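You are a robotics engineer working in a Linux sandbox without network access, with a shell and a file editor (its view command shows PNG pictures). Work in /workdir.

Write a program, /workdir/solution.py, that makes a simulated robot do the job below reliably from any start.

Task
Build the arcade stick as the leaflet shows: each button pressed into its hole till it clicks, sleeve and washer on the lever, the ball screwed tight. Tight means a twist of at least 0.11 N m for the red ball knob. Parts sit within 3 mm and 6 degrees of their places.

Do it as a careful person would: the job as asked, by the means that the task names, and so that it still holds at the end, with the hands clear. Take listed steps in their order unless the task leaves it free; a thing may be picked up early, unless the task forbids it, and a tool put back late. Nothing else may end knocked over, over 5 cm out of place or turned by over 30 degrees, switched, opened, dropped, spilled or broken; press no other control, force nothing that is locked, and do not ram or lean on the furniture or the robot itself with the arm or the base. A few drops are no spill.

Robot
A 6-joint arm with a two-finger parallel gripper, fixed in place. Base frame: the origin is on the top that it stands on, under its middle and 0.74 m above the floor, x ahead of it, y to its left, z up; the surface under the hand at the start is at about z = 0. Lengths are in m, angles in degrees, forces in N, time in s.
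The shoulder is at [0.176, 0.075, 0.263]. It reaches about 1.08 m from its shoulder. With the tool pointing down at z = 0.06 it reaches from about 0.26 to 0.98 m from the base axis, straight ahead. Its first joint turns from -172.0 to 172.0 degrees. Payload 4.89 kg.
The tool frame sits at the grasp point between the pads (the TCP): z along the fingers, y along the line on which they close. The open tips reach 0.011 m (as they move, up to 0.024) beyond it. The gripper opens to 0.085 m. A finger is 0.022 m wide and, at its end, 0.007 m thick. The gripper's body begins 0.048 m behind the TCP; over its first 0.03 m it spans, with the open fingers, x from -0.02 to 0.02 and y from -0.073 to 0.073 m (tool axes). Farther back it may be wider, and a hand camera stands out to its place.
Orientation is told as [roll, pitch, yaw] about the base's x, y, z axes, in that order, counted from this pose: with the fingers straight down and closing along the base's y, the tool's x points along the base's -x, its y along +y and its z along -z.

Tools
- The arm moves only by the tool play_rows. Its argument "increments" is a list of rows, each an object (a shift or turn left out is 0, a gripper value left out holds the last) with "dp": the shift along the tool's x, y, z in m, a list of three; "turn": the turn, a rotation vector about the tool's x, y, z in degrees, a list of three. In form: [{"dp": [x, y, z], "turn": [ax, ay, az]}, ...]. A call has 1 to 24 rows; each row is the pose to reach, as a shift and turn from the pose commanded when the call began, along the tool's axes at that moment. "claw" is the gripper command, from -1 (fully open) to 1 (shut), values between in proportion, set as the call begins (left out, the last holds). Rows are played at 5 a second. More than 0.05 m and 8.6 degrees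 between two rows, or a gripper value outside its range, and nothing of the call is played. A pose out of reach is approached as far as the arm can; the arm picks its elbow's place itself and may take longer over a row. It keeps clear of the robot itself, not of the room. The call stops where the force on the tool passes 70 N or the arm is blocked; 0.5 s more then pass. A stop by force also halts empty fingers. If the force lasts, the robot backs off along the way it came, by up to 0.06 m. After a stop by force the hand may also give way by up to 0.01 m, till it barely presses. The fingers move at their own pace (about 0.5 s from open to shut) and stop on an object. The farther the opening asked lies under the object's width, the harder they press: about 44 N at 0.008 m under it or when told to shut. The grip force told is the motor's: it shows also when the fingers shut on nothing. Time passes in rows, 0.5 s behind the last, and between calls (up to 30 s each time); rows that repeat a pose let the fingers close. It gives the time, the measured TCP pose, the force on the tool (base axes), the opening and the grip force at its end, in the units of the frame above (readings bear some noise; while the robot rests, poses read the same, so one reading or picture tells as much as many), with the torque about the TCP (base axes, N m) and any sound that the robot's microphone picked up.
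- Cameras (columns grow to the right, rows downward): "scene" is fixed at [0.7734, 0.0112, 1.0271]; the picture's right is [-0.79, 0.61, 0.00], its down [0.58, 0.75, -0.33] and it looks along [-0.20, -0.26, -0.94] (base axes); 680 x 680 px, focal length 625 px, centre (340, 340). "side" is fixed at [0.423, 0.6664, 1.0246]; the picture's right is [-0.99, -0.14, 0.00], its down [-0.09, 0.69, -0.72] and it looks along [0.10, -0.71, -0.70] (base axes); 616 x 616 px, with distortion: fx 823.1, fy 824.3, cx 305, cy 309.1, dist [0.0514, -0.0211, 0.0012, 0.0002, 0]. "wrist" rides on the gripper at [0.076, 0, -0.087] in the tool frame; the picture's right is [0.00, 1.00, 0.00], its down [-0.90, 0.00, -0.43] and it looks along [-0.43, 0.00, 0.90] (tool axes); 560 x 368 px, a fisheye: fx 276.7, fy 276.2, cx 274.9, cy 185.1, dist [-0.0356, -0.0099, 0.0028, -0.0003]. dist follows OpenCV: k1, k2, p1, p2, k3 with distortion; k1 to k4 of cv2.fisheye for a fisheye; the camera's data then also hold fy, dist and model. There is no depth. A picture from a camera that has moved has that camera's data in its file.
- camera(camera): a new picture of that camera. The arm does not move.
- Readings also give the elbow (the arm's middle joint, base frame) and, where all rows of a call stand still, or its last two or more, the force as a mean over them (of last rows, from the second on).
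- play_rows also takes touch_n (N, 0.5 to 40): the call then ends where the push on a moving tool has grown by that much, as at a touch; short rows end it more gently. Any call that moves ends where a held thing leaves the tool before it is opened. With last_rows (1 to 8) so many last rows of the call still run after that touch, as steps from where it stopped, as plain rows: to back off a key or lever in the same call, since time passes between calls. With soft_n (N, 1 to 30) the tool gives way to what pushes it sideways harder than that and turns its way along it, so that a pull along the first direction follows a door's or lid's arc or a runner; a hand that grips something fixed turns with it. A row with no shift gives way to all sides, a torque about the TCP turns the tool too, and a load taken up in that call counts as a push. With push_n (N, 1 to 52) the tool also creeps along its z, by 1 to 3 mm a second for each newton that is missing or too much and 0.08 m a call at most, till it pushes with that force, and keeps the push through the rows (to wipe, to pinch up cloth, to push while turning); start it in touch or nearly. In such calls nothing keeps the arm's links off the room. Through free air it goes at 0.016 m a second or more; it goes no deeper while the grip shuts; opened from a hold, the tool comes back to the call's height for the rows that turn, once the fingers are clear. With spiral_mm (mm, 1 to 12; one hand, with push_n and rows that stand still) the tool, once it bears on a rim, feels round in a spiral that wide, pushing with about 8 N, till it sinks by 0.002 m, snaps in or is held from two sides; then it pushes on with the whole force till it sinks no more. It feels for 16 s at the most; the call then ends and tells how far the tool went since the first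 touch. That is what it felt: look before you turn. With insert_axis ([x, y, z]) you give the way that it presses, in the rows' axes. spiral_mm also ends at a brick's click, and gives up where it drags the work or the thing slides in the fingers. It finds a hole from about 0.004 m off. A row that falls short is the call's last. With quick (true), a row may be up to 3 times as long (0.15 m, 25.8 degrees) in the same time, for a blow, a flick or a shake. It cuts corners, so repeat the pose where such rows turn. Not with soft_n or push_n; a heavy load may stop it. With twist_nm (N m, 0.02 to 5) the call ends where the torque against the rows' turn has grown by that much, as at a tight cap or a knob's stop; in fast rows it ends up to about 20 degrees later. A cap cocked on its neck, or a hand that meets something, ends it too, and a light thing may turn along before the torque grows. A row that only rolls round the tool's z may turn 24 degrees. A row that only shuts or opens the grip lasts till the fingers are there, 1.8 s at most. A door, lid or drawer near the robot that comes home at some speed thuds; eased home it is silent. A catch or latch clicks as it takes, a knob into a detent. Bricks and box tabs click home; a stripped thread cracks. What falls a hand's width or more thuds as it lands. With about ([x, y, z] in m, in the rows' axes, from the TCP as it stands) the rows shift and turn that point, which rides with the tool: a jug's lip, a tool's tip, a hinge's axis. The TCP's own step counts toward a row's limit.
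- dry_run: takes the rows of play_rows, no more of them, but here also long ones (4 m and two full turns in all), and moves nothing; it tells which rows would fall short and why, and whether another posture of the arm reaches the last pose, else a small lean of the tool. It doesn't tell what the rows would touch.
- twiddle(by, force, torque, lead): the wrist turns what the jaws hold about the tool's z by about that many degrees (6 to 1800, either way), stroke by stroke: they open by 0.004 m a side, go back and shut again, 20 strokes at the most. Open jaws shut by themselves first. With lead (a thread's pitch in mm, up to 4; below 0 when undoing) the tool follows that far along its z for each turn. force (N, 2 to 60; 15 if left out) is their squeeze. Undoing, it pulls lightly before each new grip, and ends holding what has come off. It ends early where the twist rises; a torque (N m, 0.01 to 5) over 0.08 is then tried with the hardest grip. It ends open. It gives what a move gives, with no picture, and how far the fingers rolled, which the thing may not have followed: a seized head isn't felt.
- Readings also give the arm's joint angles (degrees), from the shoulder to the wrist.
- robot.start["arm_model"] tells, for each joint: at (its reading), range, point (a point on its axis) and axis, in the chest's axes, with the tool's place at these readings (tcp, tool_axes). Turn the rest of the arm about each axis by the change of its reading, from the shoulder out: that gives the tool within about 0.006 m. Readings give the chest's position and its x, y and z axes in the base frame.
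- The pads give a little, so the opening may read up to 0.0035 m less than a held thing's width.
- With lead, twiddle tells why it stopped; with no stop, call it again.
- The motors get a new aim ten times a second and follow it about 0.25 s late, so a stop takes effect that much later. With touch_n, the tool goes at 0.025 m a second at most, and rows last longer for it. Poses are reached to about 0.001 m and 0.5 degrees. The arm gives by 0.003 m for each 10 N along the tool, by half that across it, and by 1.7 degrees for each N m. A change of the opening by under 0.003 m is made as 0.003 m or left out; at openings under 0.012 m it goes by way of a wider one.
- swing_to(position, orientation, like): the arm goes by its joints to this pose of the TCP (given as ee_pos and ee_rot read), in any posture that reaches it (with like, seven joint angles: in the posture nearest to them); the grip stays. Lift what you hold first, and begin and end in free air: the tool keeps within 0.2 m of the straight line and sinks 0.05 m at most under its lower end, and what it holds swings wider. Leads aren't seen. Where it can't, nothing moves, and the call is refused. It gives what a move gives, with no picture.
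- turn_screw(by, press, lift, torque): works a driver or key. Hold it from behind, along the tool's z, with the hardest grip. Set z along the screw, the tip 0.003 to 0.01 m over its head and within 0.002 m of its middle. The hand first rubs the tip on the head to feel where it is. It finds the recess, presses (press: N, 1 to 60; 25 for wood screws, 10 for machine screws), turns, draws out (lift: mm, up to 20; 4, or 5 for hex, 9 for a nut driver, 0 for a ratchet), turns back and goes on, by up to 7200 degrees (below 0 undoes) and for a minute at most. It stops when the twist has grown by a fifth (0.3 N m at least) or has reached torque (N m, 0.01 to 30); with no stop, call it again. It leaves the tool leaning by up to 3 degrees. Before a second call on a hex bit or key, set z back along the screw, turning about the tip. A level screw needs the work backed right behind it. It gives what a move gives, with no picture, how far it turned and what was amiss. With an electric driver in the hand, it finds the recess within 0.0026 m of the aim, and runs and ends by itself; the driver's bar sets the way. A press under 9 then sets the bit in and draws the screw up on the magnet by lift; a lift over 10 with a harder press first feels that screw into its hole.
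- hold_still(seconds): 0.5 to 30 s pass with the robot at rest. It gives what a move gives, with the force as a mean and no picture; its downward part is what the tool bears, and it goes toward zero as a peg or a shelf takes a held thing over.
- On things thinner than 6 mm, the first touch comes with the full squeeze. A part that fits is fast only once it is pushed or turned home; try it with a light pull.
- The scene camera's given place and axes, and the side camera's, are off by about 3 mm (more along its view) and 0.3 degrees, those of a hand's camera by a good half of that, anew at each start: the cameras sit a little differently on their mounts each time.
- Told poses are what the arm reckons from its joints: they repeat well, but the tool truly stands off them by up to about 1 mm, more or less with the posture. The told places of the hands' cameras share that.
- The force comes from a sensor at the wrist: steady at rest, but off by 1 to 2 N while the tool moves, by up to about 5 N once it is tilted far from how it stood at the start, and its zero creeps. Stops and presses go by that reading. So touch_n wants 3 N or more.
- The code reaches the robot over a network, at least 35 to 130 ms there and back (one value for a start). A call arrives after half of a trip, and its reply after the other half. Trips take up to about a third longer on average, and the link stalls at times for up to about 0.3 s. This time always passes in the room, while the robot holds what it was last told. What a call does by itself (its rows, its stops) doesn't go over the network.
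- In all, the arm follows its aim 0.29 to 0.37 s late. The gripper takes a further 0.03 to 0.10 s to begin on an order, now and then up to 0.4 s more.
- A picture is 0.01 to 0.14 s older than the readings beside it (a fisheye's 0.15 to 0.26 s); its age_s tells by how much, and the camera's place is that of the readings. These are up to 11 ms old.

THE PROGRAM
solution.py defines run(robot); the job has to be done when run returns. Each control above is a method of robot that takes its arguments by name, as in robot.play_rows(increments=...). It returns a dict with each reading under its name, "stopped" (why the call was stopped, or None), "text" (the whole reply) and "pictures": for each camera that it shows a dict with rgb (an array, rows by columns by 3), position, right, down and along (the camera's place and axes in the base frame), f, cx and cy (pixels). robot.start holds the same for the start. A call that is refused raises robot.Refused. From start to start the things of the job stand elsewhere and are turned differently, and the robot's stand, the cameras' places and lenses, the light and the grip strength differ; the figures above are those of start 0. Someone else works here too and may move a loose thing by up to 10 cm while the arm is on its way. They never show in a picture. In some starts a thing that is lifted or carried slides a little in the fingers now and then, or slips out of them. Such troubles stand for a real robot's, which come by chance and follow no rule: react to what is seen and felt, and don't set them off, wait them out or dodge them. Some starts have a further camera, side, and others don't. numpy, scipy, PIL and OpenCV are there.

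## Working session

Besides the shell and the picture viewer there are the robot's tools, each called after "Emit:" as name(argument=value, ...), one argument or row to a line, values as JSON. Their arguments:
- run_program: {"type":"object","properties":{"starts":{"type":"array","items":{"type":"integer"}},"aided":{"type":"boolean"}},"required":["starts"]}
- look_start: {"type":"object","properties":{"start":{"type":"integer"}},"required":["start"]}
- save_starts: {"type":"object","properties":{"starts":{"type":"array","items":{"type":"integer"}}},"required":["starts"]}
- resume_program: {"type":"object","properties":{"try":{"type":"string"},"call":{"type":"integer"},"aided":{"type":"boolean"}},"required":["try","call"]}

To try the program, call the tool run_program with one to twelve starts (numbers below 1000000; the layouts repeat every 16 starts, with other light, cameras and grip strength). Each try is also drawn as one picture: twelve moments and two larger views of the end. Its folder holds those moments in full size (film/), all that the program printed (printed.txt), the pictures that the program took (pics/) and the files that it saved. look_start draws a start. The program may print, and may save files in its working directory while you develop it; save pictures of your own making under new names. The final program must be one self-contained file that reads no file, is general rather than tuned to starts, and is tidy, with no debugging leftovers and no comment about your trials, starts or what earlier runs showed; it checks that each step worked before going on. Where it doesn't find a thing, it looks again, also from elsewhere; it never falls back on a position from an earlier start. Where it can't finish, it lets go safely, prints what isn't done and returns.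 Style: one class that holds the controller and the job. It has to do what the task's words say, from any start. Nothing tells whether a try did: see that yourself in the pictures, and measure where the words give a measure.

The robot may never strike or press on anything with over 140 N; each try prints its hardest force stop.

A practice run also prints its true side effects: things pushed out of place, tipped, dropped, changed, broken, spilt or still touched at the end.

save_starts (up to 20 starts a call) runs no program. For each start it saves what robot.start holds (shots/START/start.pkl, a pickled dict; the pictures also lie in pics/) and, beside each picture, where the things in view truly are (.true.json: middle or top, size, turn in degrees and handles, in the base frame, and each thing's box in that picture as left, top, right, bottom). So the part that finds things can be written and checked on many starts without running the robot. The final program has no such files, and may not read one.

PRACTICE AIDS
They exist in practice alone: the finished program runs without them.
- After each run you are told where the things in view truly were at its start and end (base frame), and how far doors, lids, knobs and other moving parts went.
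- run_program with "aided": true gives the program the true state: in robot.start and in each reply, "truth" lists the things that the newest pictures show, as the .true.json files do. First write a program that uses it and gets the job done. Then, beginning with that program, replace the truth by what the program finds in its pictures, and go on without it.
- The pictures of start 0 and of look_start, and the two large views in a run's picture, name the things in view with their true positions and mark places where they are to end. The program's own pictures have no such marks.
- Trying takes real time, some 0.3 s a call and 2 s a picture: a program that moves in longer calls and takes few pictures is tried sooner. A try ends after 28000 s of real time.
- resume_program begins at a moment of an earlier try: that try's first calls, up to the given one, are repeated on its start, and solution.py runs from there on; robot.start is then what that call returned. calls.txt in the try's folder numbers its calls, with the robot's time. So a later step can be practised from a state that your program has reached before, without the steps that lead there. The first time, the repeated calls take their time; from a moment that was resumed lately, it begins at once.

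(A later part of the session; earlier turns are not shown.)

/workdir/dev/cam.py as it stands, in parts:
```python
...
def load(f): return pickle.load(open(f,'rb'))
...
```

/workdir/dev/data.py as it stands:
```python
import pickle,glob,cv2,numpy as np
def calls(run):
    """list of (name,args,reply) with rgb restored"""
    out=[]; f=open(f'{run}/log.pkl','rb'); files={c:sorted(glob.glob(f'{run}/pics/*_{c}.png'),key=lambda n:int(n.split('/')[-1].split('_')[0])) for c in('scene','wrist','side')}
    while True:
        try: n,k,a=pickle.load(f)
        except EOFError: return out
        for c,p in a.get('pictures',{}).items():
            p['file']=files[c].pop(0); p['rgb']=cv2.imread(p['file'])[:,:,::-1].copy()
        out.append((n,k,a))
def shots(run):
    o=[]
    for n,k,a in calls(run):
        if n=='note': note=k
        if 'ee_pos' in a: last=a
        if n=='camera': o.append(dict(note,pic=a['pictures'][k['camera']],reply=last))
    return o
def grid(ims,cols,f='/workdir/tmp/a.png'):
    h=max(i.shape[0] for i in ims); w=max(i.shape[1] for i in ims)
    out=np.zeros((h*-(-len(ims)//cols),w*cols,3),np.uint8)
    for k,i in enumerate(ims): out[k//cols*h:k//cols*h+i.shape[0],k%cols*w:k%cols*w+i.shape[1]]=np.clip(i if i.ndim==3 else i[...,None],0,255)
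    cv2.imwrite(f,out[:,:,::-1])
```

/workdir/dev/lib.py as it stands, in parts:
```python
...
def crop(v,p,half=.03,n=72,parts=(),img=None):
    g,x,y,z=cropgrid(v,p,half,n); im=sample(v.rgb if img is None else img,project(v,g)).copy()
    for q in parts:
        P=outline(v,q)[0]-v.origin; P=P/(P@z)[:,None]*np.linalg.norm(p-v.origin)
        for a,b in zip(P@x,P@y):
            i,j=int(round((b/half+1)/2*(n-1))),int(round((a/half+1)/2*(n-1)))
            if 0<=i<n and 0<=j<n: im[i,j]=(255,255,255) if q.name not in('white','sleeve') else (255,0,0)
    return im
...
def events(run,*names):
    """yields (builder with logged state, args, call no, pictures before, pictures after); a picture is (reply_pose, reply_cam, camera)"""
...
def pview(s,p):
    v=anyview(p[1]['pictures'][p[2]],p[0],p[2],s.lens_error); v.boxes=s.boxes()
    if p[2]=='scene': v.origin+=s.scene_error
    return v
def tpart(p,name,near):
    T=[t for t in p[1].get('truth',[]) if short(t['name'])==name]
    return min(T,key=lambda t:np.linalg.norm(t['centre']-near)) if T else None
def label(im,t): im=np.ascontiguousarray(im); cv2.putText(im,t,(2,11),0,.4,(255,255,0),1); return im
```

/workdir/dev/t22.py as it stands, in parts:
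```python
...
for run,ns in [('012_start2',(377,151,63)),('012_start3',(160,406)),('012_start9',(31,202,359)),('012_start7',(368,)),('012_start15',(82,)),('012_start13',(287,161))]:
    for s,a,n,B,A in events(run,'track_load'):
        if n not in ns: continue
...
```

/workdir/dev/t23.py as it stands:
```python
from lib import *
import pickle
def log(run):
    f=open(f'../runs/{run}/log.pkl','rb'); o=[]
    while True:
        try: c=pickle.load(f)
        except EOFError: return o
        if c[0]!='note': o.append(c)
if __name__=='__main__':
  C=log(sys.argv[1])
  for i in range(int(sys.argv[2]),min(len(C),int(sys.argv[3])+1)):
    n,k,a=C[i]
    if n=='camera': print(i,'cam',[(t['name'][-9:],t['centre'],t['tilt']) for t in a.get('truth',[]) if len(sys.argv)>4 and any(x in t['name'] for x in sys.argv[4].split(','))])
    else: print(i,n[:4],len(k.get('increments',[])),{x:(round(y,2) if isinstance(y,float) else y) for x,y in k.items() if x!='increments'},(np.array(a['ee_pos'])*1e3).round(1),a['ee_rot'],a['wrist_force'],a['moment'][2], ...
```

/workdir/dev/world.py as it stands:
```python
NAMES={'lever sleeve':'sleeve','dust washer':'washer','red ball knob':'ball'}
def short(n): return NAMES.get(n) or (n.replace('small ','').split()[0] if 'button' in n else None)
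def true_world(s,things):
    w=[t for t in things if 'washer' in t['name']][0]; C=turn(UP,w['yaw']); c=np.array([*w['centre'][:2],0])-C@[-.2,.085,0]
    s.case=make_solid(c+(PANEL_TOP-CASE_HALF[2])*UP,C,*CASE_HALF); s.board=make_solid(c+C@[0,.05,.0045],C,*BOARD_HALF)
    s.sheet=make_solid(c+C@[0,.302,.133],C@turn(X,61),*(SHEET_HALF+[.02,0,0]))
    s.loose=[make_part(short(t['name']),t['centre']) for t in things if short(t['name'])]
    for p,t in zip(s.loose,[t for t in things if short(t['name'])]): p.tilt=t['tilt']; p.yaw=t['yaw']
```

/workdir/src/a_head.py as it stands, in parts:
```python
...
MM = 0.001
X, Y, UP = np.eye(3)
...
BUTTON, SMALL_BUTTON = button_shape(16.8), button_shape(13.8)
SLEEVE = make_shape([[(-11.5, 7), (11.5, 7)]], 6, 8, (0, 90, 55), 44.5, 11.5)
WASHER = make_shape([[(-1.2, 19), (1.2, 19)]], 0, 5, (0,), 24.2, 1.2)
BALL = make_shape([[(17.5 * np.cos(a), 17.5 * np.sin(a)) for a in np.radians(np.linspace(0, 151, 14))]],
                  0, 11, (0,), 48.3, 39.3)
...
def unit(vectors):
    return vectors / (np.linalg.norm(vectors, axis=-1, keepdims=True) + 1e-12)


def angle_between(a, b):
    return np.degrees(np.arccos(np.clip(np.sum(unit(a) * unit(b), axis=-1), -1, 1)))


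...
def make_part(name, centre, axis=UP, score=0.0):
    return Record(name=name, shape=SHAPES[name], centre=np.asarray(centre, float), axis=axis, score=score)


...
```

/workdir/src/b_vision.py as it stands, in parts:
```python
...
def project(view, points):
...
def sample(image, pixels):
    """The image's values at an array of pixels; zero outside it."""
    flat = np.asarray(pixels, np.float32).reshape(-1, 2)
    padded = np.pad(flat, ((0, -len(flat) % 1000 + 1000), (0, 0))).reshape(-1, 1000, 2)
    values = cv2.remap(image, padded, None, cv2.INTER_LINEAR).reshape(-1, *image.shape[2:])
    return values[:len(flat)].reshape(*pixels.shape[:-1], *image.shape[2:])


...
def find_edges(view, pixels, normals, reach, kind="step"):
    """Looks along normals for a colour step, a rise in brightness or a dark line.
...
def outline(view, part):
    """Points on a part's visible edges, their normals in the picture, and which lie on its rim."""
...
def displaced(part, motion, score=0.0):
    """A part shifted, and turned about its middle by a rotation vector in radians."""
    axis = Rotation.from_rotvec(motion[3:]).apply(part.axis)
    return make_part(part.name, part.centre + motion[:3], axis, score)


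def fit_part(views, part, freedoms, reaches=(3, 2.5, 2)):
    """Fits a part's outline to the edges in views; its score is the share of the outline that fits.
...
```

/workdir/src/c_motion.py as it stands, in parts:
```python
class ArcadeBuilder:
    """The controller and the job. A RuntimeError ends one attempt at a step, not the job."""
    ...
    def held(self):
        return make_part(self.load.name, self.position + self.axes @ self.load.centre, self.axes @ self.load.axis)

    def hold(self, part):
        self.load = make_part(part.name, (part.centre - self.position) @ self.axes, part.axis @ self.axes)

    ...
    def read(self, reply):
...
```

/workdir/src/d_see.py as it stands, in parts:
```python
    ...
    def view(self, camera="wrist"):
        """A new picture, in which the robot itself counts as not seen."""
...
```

View /workdir/tmp/a.png

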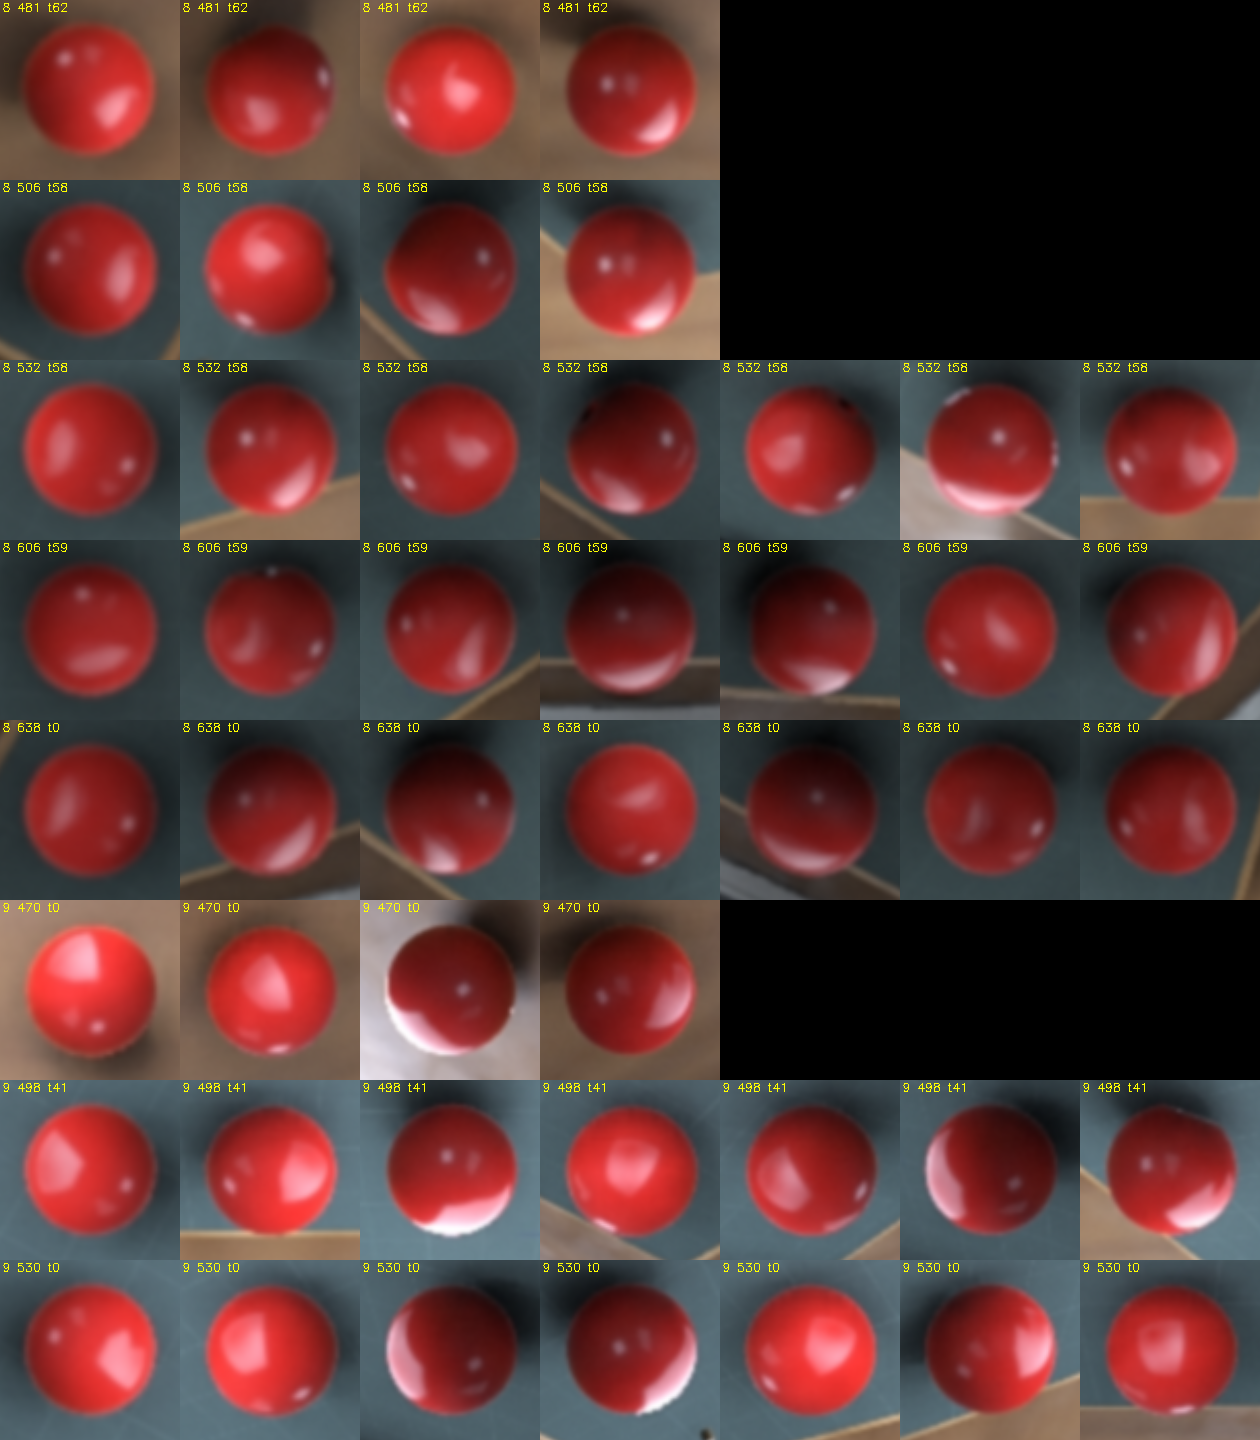

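```bash
cd /workdir
cd dev; cat > t25.py <<'E'
from lib import *
import os
# cache of in-hand samples
if not os.path.exists('../tmp/inhand.pkl'):
    D=[]
    for run in '012_start2 012_start3 012_start7 012_start8 012_start9 012_start13 012_start15 011_start1 012_start4'.split():
        first=None
        for s,a,n,B,A in events(run,'track_load','pick'):
            if s.event=='pick': first=None; continue
            if first is None: first=(s.load.centre,s.load.axis)
            t=tpart(B[-1],s.load.name,s.held().centre)
            if t: D.append(dict(run=run,n=n,p=B[-1],name=s.load.name,load=first,true=(np.array(t['centre'])-s.position)@s.axes,err=s.lens_error))
    pickle.dump(D,open('../tmp/inhand.pkl','wb'))
D=pickle.load(open('../tmp/inhand.pkl','rb'))
def mk(d):
    s=ArcadeBuilder(Record(start=d['p'][0])); s.lens_error=d['err']; s.load=make_part(d['name'],*d['load']); return s,pview(s,d['p'])
if __name__=='__main__':
  R=[]
  for d in D:
    s,v=mk(d); p=fit_part([v],s.held(),np.c_[s.axes.T[:2],np.zeros((2,3))]*MM)
    if angle_between(s.load.axis,-UP)>5: continue
    P,N,o=outline(v,p); px=project(v,P); off,w=find_edges(v,px,N,3); sc=v.focal[0]/np.linalg.norm(P-v.origin,axis=1)*MM
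    c=(sample(v.tone,px+3*N)-sample(v.tone,px-3*N)).mean(1); h=(P-p.centre)@p.axis*1e3
    k=[BUTTON,SMALL_BUTTON,SLEEVE,WASHER,BALL]; k=[x is p.shape for x in k].index(True)
    R+=[(k,hh,cc,oo,ss) for hh,cc,oo,ww,ss,ou in zip(h,c,off,w,sc,o) if ww>.8 and ou]
  R=np.array(R)
  for k,lo,hi in [(0,-17,-14),(0,-14,5),(0,5,11.1),(0,11.1,17),(1,-17,-14),(1,-14,5),(1,5,11.1),(1,11.1,17),(2,-12,-11),(2,-11,11),(2,11,12),(3,-2,2),(4,-20,20)]:
    m=R[(R[:,0]==k)&(R[:,1]>lo)&(R[:,1]<=hi)]
    print(k,lo,hi,len(m),'px/mm %.1f'%m[:,4].mean(),[('%.2f'%np.median(q[:,3]) if len(q)>15 else '-') for a,b in[(-3,-.7),(-.7,-.25),(-.25,.25),(.25,.7),(.7,3)] for q in [m[(m[:,2]>a)&(m[:,2]<=b)]]])
E
python3 t25.py
```

```text
0 -17 -14 5092 px/mm 1.9 ['-0.06', '-0.11', '-0.15', '-0.15', '-']
0 -14 5 900 px/mm 1.9 ['0.53', '0.22', '0.23', '0.18', '0.12']
0 5 11.1 2743 px/mm 2.1 ['-0.13', '-0.14', '-0.18', '-0.47', '-0.66']
0 11.1 17 0 px/mm nan ['-', '-', '-', '-', '-']
1 -17 -14 1340 px/mm 1.9 ['-0.13', '-0.13', '-0.24', '-0.31', '-']
1 -14 5 318 px/mm 1.9 ['0.34', '0.50', '0.17', '0.01', '-']
1 5 11.1 1165 px/mm 2.1 ['-0.02', '-0.18', '-0.39', '-0.43', '-0.47']
1 11.1 17 0 px/mm nan ['-', '-', '-', '-', '-']
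2 -12 -11 156 px/mm 2.0 ['0.81', '0.86', '0.68', '0.47', '-']
2 -11 11 0 px/mm nan ['-', '-', '-', '-', '-']
2 11 12 110 px/mm 2.2 ['-', '-0.12', '-0.16', '-', '-']
3 -2 2 910 px/mm 2.2 ['-', '-', '-', '0.08', '-0.04']
4 -20 20 1403 px/mm 2.2 ['-', '-0.05', '-0.01', '0.01', '0.01']/workdir/dev/t25.py:29: RuntimeWarning: Mean of empty slice.
  print(k,lo,hi,len(m),'px/mm %.1f'%m[:,4].mean(),[('%.2f'%np.median(q[:,3]) if len(q)>15 else '-') for a,b in[(-3,-.7),(-.7,-.25),(-.25,.25),(.25,.7),(.7,3)] for q in [m[(m[:,2]>a)&(m[:,2]<=b)]]])
numpy/_core/_methods.py:144: RuntimeWarning: invalid value encountered in scalar divide
  ret = ret.dtype.type(ret / rcount)
```

```bash
cd /workdir; cp -r src tmp/src_012; cat > dev/ed.py <<'E'
import re
def sub(f,a,b,n=1):
    f='/workdir/src/'+f; s=open(f).read(); assert s.count(a)>=1,(f,a); assert n!=1 or s.count(a)==1,(f,a,s.count(a)); open(f,'w').write(s.replace(a,b))
def func(f,name,new):
    f='/workdir/src/'+f; s=open(f).read()
    m=re.search(r'^( *)def '+name+r'\(.*\n(?:\1 .*\n?|\n(?=\1 ))*',s,re.M); assert m,name
    open(f,'w').write(s[:m.start()]+new.lstrip('\n').rstrip()+'\n'+s[m.end():])
E
cd dev; python3 - <<'E'
from ed import *
func('d_see.py','track_load','''
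    def track_load(self, view):
        """Measures how the load sits between the fingers; gives how far it has slid."""
        part, shifts = self.held(), np.c_[self.axes.T, np.zeros((3, 3))] * MM
        if abs(self.gap - 2 * part.shape.radius) > 4 * MM:
            raise RuntimeError("it has slipped out of the fingers")

        def slide(other):
            return np.linalg.norm(other.centre - part.centre)

        fit = fit_part([view], part, 0.15 * shifts[:2])
        if fit.score < 0.6:
            slid = max((fit_part([view], displaced(part, start @ shifts), shifts * [[1], [0.15], [1]], (5, 4, 3, 2))
                        for start in itertools.product(range(-9, 10, 3), (0,), (-2, 1, 4))),
                       key=lambda other: other.score - 12 * slide(other))
            if slid.score > 1.25 * fit.score + 0.06:
                fit = slid
        if fit.score < 0.12:
            raise RuntimeError("it does not sit well in the fingers")
        self.hold(fit)
        return slide(fit)
''')
E
cat > t26.py <<'E'
from t25 import *
from multiprocessing import Pool
cv2.setNumThreads(1)
def one(i):
    d=D[i]; rng=np.random.default_rng(i); o=[]
    if np.linalg.norm(d['true']-d['load'][0])>2.5e-3: 
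        s,v=mk(d); s.track_load(v); print('real',d['run'],d['n'],d['name'],(d['load'][0]*1e3).round(1),(s.load.centre*1e3).round(1),(d['true']*1e3).round(1)); return []
    s,v=mk(d)
    for mag in (0,3,7):
        a=rng.uniform(-.3,np.pi+.3); s.load=make_part(d['name'],d['load'][0]-mag*MM*np.array([np.cos(a),0,np.sin(a)*.7]),d['load'][1])
        try: r=s.track_load(v)
        except RuntimeError as e: print(d['run'],d['n'],d['name'],mag,e); continue
        o.append((d['name'] if d['name'] in('white','sleeve','washer','ball') else 'button',mag,*((s.load.centre-d['load'][0])*1e3),i))
    return o
R=sum(Pool(os.cpu_count()).map(one,range(len(D))),[])
for name in('button','white','sleeve','washer','ball'):
    for mag in(0,3,7):
        m=np.abs([r[2:] for r in R if r[:2]==(name,mag)]); print(name,mag,len(m),'x',np.percentile(m[:,0],[50,90,100]).round(1),'z',np.percentile(m[:,2],[50,90,100]).round(1),int(m[np.argmax(m[:,0]),3]))
E
nproc; OMP_NUM_THREADS=1 OPENBLAS_NUM_THREADS=1 timeout 550 python3 t26.py
```

```text
2
real 012_start9 359 red [ 0.1 -0.  24.7] [-7.6  0.2 29.1] [-6.7  0.7 27.7]
real 012_start9 362 red [ 0.1 -0.  24.7] [-7.7  0.3 27.9] [-6.6 -0.3 27.4]
button 0 211 x [0.2 1.  4.9] z [0.  1.  7.1] 195
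button 3 211 x [0.7 1.6 4.9] z [1.1 2.1 6.8] 195
button 7 211 x [0.7 1.5 5.7] z [0.9 2.  4.8] 109
white 0 30 x [0.1 0.2 0.3] z [0. 0. 0.] 311
white 3 30 x [0.3 0.9 1.3] z [0.5 1.2 2.1] 174
white 7 30 x [0.3 0.9 1.7] z [0.5 1.2 1.7] 175
sleeve 0 22 x [0.1 0.3 2.8] z [0.  0.  3.1] 119
sleeve 3 22 x [0.8 2.2 3.1] z [0.9 2.9 3.4] 119
sleeve 7 22 x [1.5 3.7 4.1] z [2.3 4.6 5.1] 80
washer 0 16 x [0.2 0.4 0.4] z [0.  0.  1.5] 279
washer 3 16 x [0.5 1.  1.1] z [0.6 1.3 1.6] 153
washer 7 16 x [0.5 1.1 1.3] z [0.6 1.5 1.8] 154
ball 0 42 x [0.1 0.3 1.8] z [0.  0.3 4.4] 168
ball 3 42 x [0.9 1.9 2.4] z [2.  3.2 4.8] 163
ball 7 42 x [1.  2.2 2.5] z [2.1 3.9 4.7] 208
```

```bash
cd /workdir/dev; cat > t27.py <<'E'
from t25 import *
ims=[]
for i,d in enumerate(D):
    s,v=mk(d); p=s.held(); f=fit_part([v],p,np.c_[s.axes.T[:2],np.zeros((2,3))]*MM*.15); r=s.track_load(v)
    if r>1.5e-3:
        g=fit_part([v],s.held(),np.c_[s.axes.T[:2],np.zeros((2,3))]*MM*.05)
        print(i,d['run'],d['n'],d['name'],round(angle_between(s.load.axis,-UP)),((s.load.centre-d['load'][0])*1e3).round(1),((d['true']-d['load'][0])*1e3).round(1),'%.2f %.2f'%(f.score,g.score))
        ims.append(label(crop(v,p.centre,.028,220,[f]),str(i)))
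grid(ims[:24],6)
E
python3 t27.py
```

```text
5 012_start2 102 red 42 [-1.8 -0.3  1. ] [-1.  -0.  -0.1] 0.42 0.77
14 012_start2 238 green 0 [-1.5 -0.1  1.6] [-0.3 -0.5 -0.3] 0.47 0.66
23 012_start2 343 green 0 [-0.9  0.4  2.5] [-0.4  0.3  1.3] 0.30 0.55
31 012_start2 447 blue 56 [-3.9  0.2  5.9] [-0.9 -0.3  0.8] 0.32 0.68
46 012_start2 638 ball 0 [-0.3  0.   2.1] [ 0.3 -0.1 -0. ] 0.30 0.49
63 012_start3 242 yellow 0 [-1.3  0.1  0.8] [-1.   0.   0.4] 0.53 0.72
68 012_start3 297 green 35 [ 1.5  0.2 -0.3] [-0.2  0.3 -0.8] 0.22 0.57
105 012_start7 307 green 0 [-1.2  0.3  1.2] [ 0.5  0.1 -0.5] 0.49 0.70
109 012_start7 368 blue 98 [-3.3  0.   7.1] [ 0.4 -0.3 -0.4] 0.45 0.64
119 012_start7 486 sleeve 70 [ 2.8 -0.  -3. ] [-0.1  0.1  0.4] 0.25 0.39
120 012_start7 488 sleeve 70 [ 2.7 -0.  -3.1] [-0.3  0.5 -0.7] 0.18 0.38
124 012_start8 65 orange 84 [-1.5  0.3  2.8] [ 0.1 -0.3  0.9] 0.52 0.75
139 012_start8 249 green 0 [-1.6 -0.   1.9] [ 0.3 -0.2 -0. ] 0.54 0.76
143 012_start8 315 green 0 [-1.9 -0.3  2.3] [ 1.2 -0.3 -0.2] 0.39 0.69
156 012_start8 495 ball 35 [-1.3 -0.1  1.1] [ 0.2 -0.9  0.7] 0.38 0.53
168 012_start8 626 ball 35 [-1.8  0.1  4.4] [0.3 0.1 0.6] 0.30 0.49
190 012_start9 275 yellow 0 [-0.8  0.3  2.9] [-0.4 -0.1  2. ] 0.47 0.74
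191 012_start9 277 yellow 0 [-0.7  0.3  2.6] [-0.7 -1.   1.9] 0.32 0.57
194 012_start9 326 green 0 [-2.   0.3  1.6] [ 0.6 -0.4 -0.1] 0.29 0.58
195 012_start9 328 green 0 [-4.9  0.1  4.6] [ 0.9 -0.3 -0.4] 0.27 0.40
196 012_start9 330 green 0 [-1.9  0.4  2.7] [ 0.6 -1.1 -0.6] 0.32 0.53
198 012_start9 359 red 0 [-7.7  0.2  4.4] [-6.8  0.7  3. ] 0.02 0.61
199 012_start9 362 red 0 [-7.8  0.3  3.2] [-6.7 -0.3  2.7] 0.05 0.37
205 012_start9 447 washer 0 [-0.2  0.5 -1.5] [-0.3 -0.6 -1.8] 0.33 0.64
223 012_start13 181 yellow 0 [-1.5  0.   1.2] [-0.9  0.3 -0.1] 0.40 0.62
232 012_start13 287 green 56 [-2.9 -0.2  4.9] [-0.2  0.4 -0.3] 0.57 0.81
256 012_start15 126 orange 0 [ 0.2 -0.   2. ] [0.2 0.9 1.1] 0.30 0.88
259 012_start15 188 blue 0 [-0.   0.1  1.5] [0.3 0.9 0.2] 0.50 0.74
289 011_start1 129 blue 0 [-1.6 -0.3  1.5] [-0.4  0.2  0.1] 0.40 0.56
296 011_start1 261 green 0 [-1.6  0.   1.7] [-1.   0.1 -0. ] 0.47 0.69
297 011_start1 263 green 0 [-1.9 -0.   1.4] [-1.2 -0.2  0.4] 0.26 0.60
```

View /workdir/tmp/a.png

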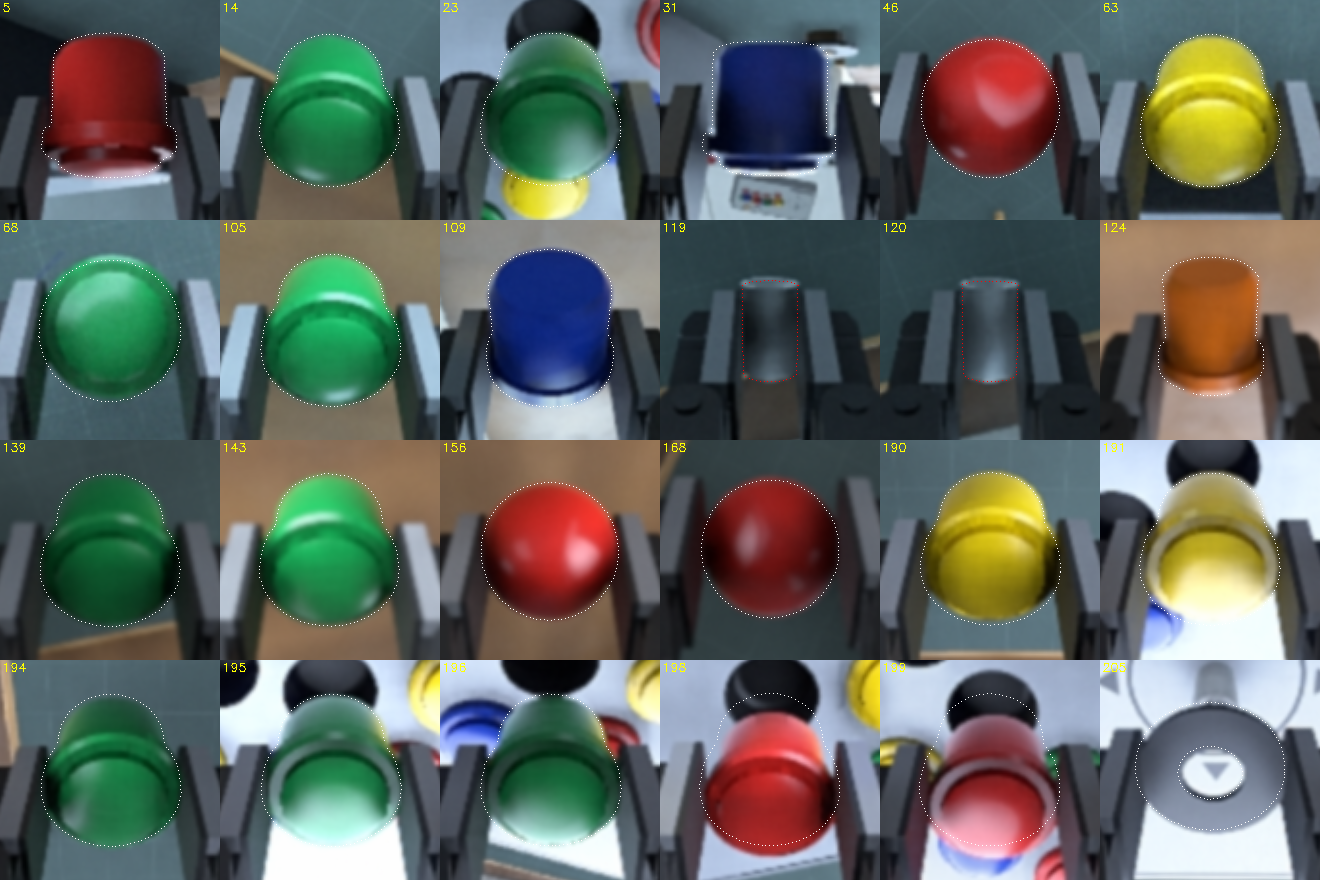

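```bash
cd /workdir/dev; python3 - <<'E'
from ed import *
func('d_see.py','track_load','''
    def track_load(self, view):
        """Checks how the load sits between the fingers; gives how far it has slid."""
        part, shifts = self.held(), np.c_[self.axes.T, np.zeros((3, 3))] * MM
        if abs(self.gap - 2 * part.shape.radius) > 4 * MM:
            raise RuntimeError("it has slipped out of the fingers")

        def slide(other):
            return np.linalg.norm(other.centre - part.centre)

        fit = fit_part([view], part, 0.15 * shifts[:2])
        if fit.score < 0.6:
            starts = np.array(list(itertools.product(range(-9, 10, 3), (0,), (-2, 1, 4)))) @ shifts
            slid = max((fit_part([view], displaced(part, start), shifts * [[1], [0.15], [1]], (5, 4, 3, 2))
                        for start in starts), key=lambda other: other.score - 25 * slide(other))
            across = np.linalg.norm(np.cross(slid.centre - part.centre, unit(part.centre - view.origin)))
            if slid.score > (1.25 if across > 1.5 * MM else 2.3) * fit.score + 0.06:
                fit = slid
        if fit.score < 0.1:
            raise RuntimeError("it does not sit well in the fingers")
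        self.hold(fit)
        return slide(fit)
''')
E
OMP_NUM_THREADS=1 OPENBLAS_NUM_THREADS=1 timeout 550 python3 t26.py; sed -n 52,72p ../runs/012_start2/trace.txt | cut -c1-150;  sed -n 125,168p ../runs/012_start2/trace.txt | cut -c1-330
```

```text
real 012_start9 359 red [ 0.1 -0.  24.7] [-7.6  0.2 29.1] [-6.7  0.7 27.7]
real 012_start9 362 red [ 0.1 -0.  24.7] [-5.7  0.2 24.2] [-6.6 -0.3 27.4]
button 0 211 x [0.2 0.3 1. ] z [0. 0. 2.] 252
button 3 211 x [0.7 1.6 3.9] z [1.3 2.1 5.9] 31
button 7 211 x [0.7 1.5 5.7] z [0.9 2.4 5.6] 109
white 0 30 x [0.1 0.2 0.3] z [0. 0. 0.] 311
white 3 30 x [0.4 1.1 2.2] z [0.5 1.6 2.1] 248
white 7 30 x [0.4 1.1 4. ] z [0.4 1.5 4.6] 310
sleeve 0 22 x [0.1 0.2 0.3] z [0. 0. 0.] 277
sleeve 3 22 x [0.8 1.8 5. ] z [0.9 2.2 5.4] 120
sleeve 7 22 x [1.7 3.7 4.1] z [2.5 4.6 5.1] 80
washer 0 16 x [0.2 0.4 0.4] z [0. 0. 0.] 279
washer 3 16 x [0.5 1.1 1.3] z [0.8 1.7 2.1] 154
washer 7 16 x [0.6 1.1 2.8] z [0.7 1.5 4.4] 204
ball 0 42 x [0.1 0.3 1.4] z [0.  0.  0.3] 208
ball 3 42 x [0.7 1.4 2. ] z [1.7 2.5 3.2] 156
ball 7 42 x [1.3 2.4 2.9] z [2.5 4.7 5. ] 83
  #209-209 insert([0.112 0.018 0.   ]) !! there is no room for the hand
  #197-209 mount(green,[0.112 0.018 0.   ],False) !! there is no room for the hand
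Step 6 (green): there is no room for the hand.
  #213-213 track_load(.) -> 0.0002 load [-0.4  0.3 24.6] 2 gap 0.0335
  #211-218 set_down() -> None 
  #209-218 recover() -> None 
  #223-223 track_case(.) -> 0.0002 
      in place 0.1853332080038682 0.0 [0.     0.0001 0.0099]
  #218-223 sight_in_place(green) -> None 
  #223-228 inspect(<green [ 811.6 -133.5   25.1] t0 s2.00>) -> <green [ 811.8 -133.    25. ] t0 s0.85> 
  #238-238 track_load(.) -> 0.0017 load [-1.7  0.  25.3] 1 gap 0.0335
  #228-238 pick(<green [ 811.8 -133.    25. ] t0 s0.85>) -> None load [-1.7  0.  25.3] 1 gap 0.0335
  #242-242 track_load(.) -> 0.0004 load [-1.3  0.1 25.4] 1 gap 0.0335
  #242-242 track_case(.) -> 0.0004 
  #238-249 insert([0.112 0.018 0.   ]) -> None ('<green [ 488.3 -223.6   74.2] t0 s0.00>', array([-0.5,  0.5, -0.2]))
  #251-261 press_button(green) -> None 
  #218-261 mount(green) -> None ==== t=420
  #261-265 inspect(<yellow [ 926.7 -178.3   16. ] t0 s0.87>) -> <yellow [ 919.6 -174.7   25. ] t0 s0.87> 
  #272-272 track_load(.) -> 0.0008 load [-0.8  0.1 25.3] 2 gap 0.0331
  #265-272 pick(<yellow [ 919.6 -174.7   25. ] t0 s0.87>) -> None load [-0.8  0.1 25.3] 2 gap 0.0331
  #274-274 track_load(.) -> 0.0001 load [-0.7  0.2 25.3] 2 gap 0.0331
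  #477-484 press_button(blue) -> None 
  #414-484 mount(blue) -> None ==== t=783
  #484-489 inspect(<white [ 621.  -365.7   25. ] t0 s0.53>) -> <sleeve [ 619.5 -365.8   20.5] t0 s0.78> 
  #496-496 track_load(.) -> 0.0006 load [ 0.7  0.1 21.9] -2 gap 0.014
  #489-496 pick(<sleeve [ 619.5 -365.8   20.5] t0 s0.78>) -> None load [ 0.7  0.1 21.9] -2 gap 0.014
  #496-497 insert([-0.088 -0.005  0.   ]) !! stopped in row 6: the held thing left the tool; the commanded pose is now the measured one
  #484-497 mount(sleeve,[-0.088 -0.005  0.   ],False) !! stopped in row 6: the held thing left the tool; the commanded pose is now the measured one
Step 11 (sleeve): stopped in row 6: the held thing left the tool; the commanded pose is now the measured one.
  #497-499 recover() -> None 
  #503-503 track_case(.) -> 0.0010 
      in place 0.22984662778812004 0.197131 [0.0021 0.001  0.0017]
  #499-503 sight_in_place(sleeve) -> None 
  #503-508 inspect(<white [ 405.  -407.4   25. ] t0 s0.31>) -> <sleeve [ 409.  -417.7   10. ] t90 s0.45> 
  #508-508 pick(<sleeve [ 409.  -417.7   10. ] t90 s0.45>) !! it cannot be grasped where it is
  #499-508 mount(sleeve,[-0.088 -0.005  0.   ],True) !! it cannot be grasped where it is
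Step 11 (sleeve): it cannot be grasped where it is.
  #508-510 recover() -> None 
  #514-514 track_case(.) -> 0.0002 
      in place 0.2037372042020693 0.05048257 [0.0017 0.0003 0.0081]
  #510-514 sight_in_place(sleeve) -> None 
  #514-518 inspect(<sleeve [ 409.  -417.7   10. ] t90 s0.45>) -> None 
  #518-523 inspect(<white [118.6  -5.2  16. ] t0 s0.22>) -> None 
  #523-524 survey([]) -> None [<blue [ 470.4 -214.4   80. ] t0 s0.20>,<red [ 366.7 -317.2   25. ] t0 s0.93>,<white [ 98.3 162.3  16. ] t0 s0.57>,<white [ 634.2 -339.2   25. ] t0 s0.29>,<white [ 476.6 -267.    80. ] t0 s0.22>,<washer [ 801.6 -288.9   10.2] t0 s0.67>,<washer [ 668.8 -116.7   65.2] t0 s0.31>,<washer [ 711.3 -116.6 
  #524-529 inspect(<white [ 98.3 162.3  16. ] t0 s0.57>) -> None 
  #529-535 inspect(<white [ 634.2 -339.2   25. ] t0 s0.29>) -> <sleeve [ 633.8 -336.4   20.5] t0 s0.82> 
  #542-542 track_load(.) -> 0.0001 load [-0.4  0.2 21.6] -0 gap 0.0137
  #535-542 pick(<sleeve [ 633.8 -336.4   20.5] t0 s0.82>) -> None load [-0.4  0.2 21.6] -0 gap 0.0137
  #544-544 track_load(.) -> 0.0001 load [-0.5  0.3 21.6] -0 gap 0.0137
  #544-544 track_case(.) -> 0.0005 
  #542-547 insert([-0.088 -0.005  0.   ]) -> None ('<sleeve [ 689.  -200.9  102.3] t0 s0.00>', array([-0.3, -1.4,  0. ]))
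  #553-553 track_case(.) -> 0.0003 
      in place 0.5408888995263762 0.66929376 [ 0.     -0.0008 -0.    ]
  #549-553 sight_in_place(sleeve) -> -0.0000 
  #510-553 mount(sleeve) -> None ==== t=909
  #553-558 inspect(<washer [ 801.6 -288.9   10.2] t0 s0.67>) -> <washer [ 800.6 -290.7   18.2] t0 s0.61> 
  #565-565 track_load(.) -> 0.0002 load [-0.2  0.1 17.4] 0 gap 0.0364
  #558-565 pick(<washer [ 800.6 -290.7   18.2] t0 s0.61>) -> None load [-0.2  0.1 17.4] 0 gap 0.0364
  #567-567 track_load(.) -> 0.0002 load [-0.3  0.3 17.4] 0 gap 0.0364
  #567-567 track_case(.) -> 0.0005 
  #565-574 insert([-0.088 -0.005  0.   ]) -> None ('<washer [ 688.3 -200.7   74.3] t0 s0.00>', array([ 0.4, -0.9,  0.3]))
  #580-580 track_case(.) -> 0.0007 
      in place 0.7215768234077486 0.86430585 [-0.0004 -0.0003  0.0002]
  #576-580 sight_in_place(washer) -> 0.0002 
  #553-580 mount(washer) -> None ==== t=951
```

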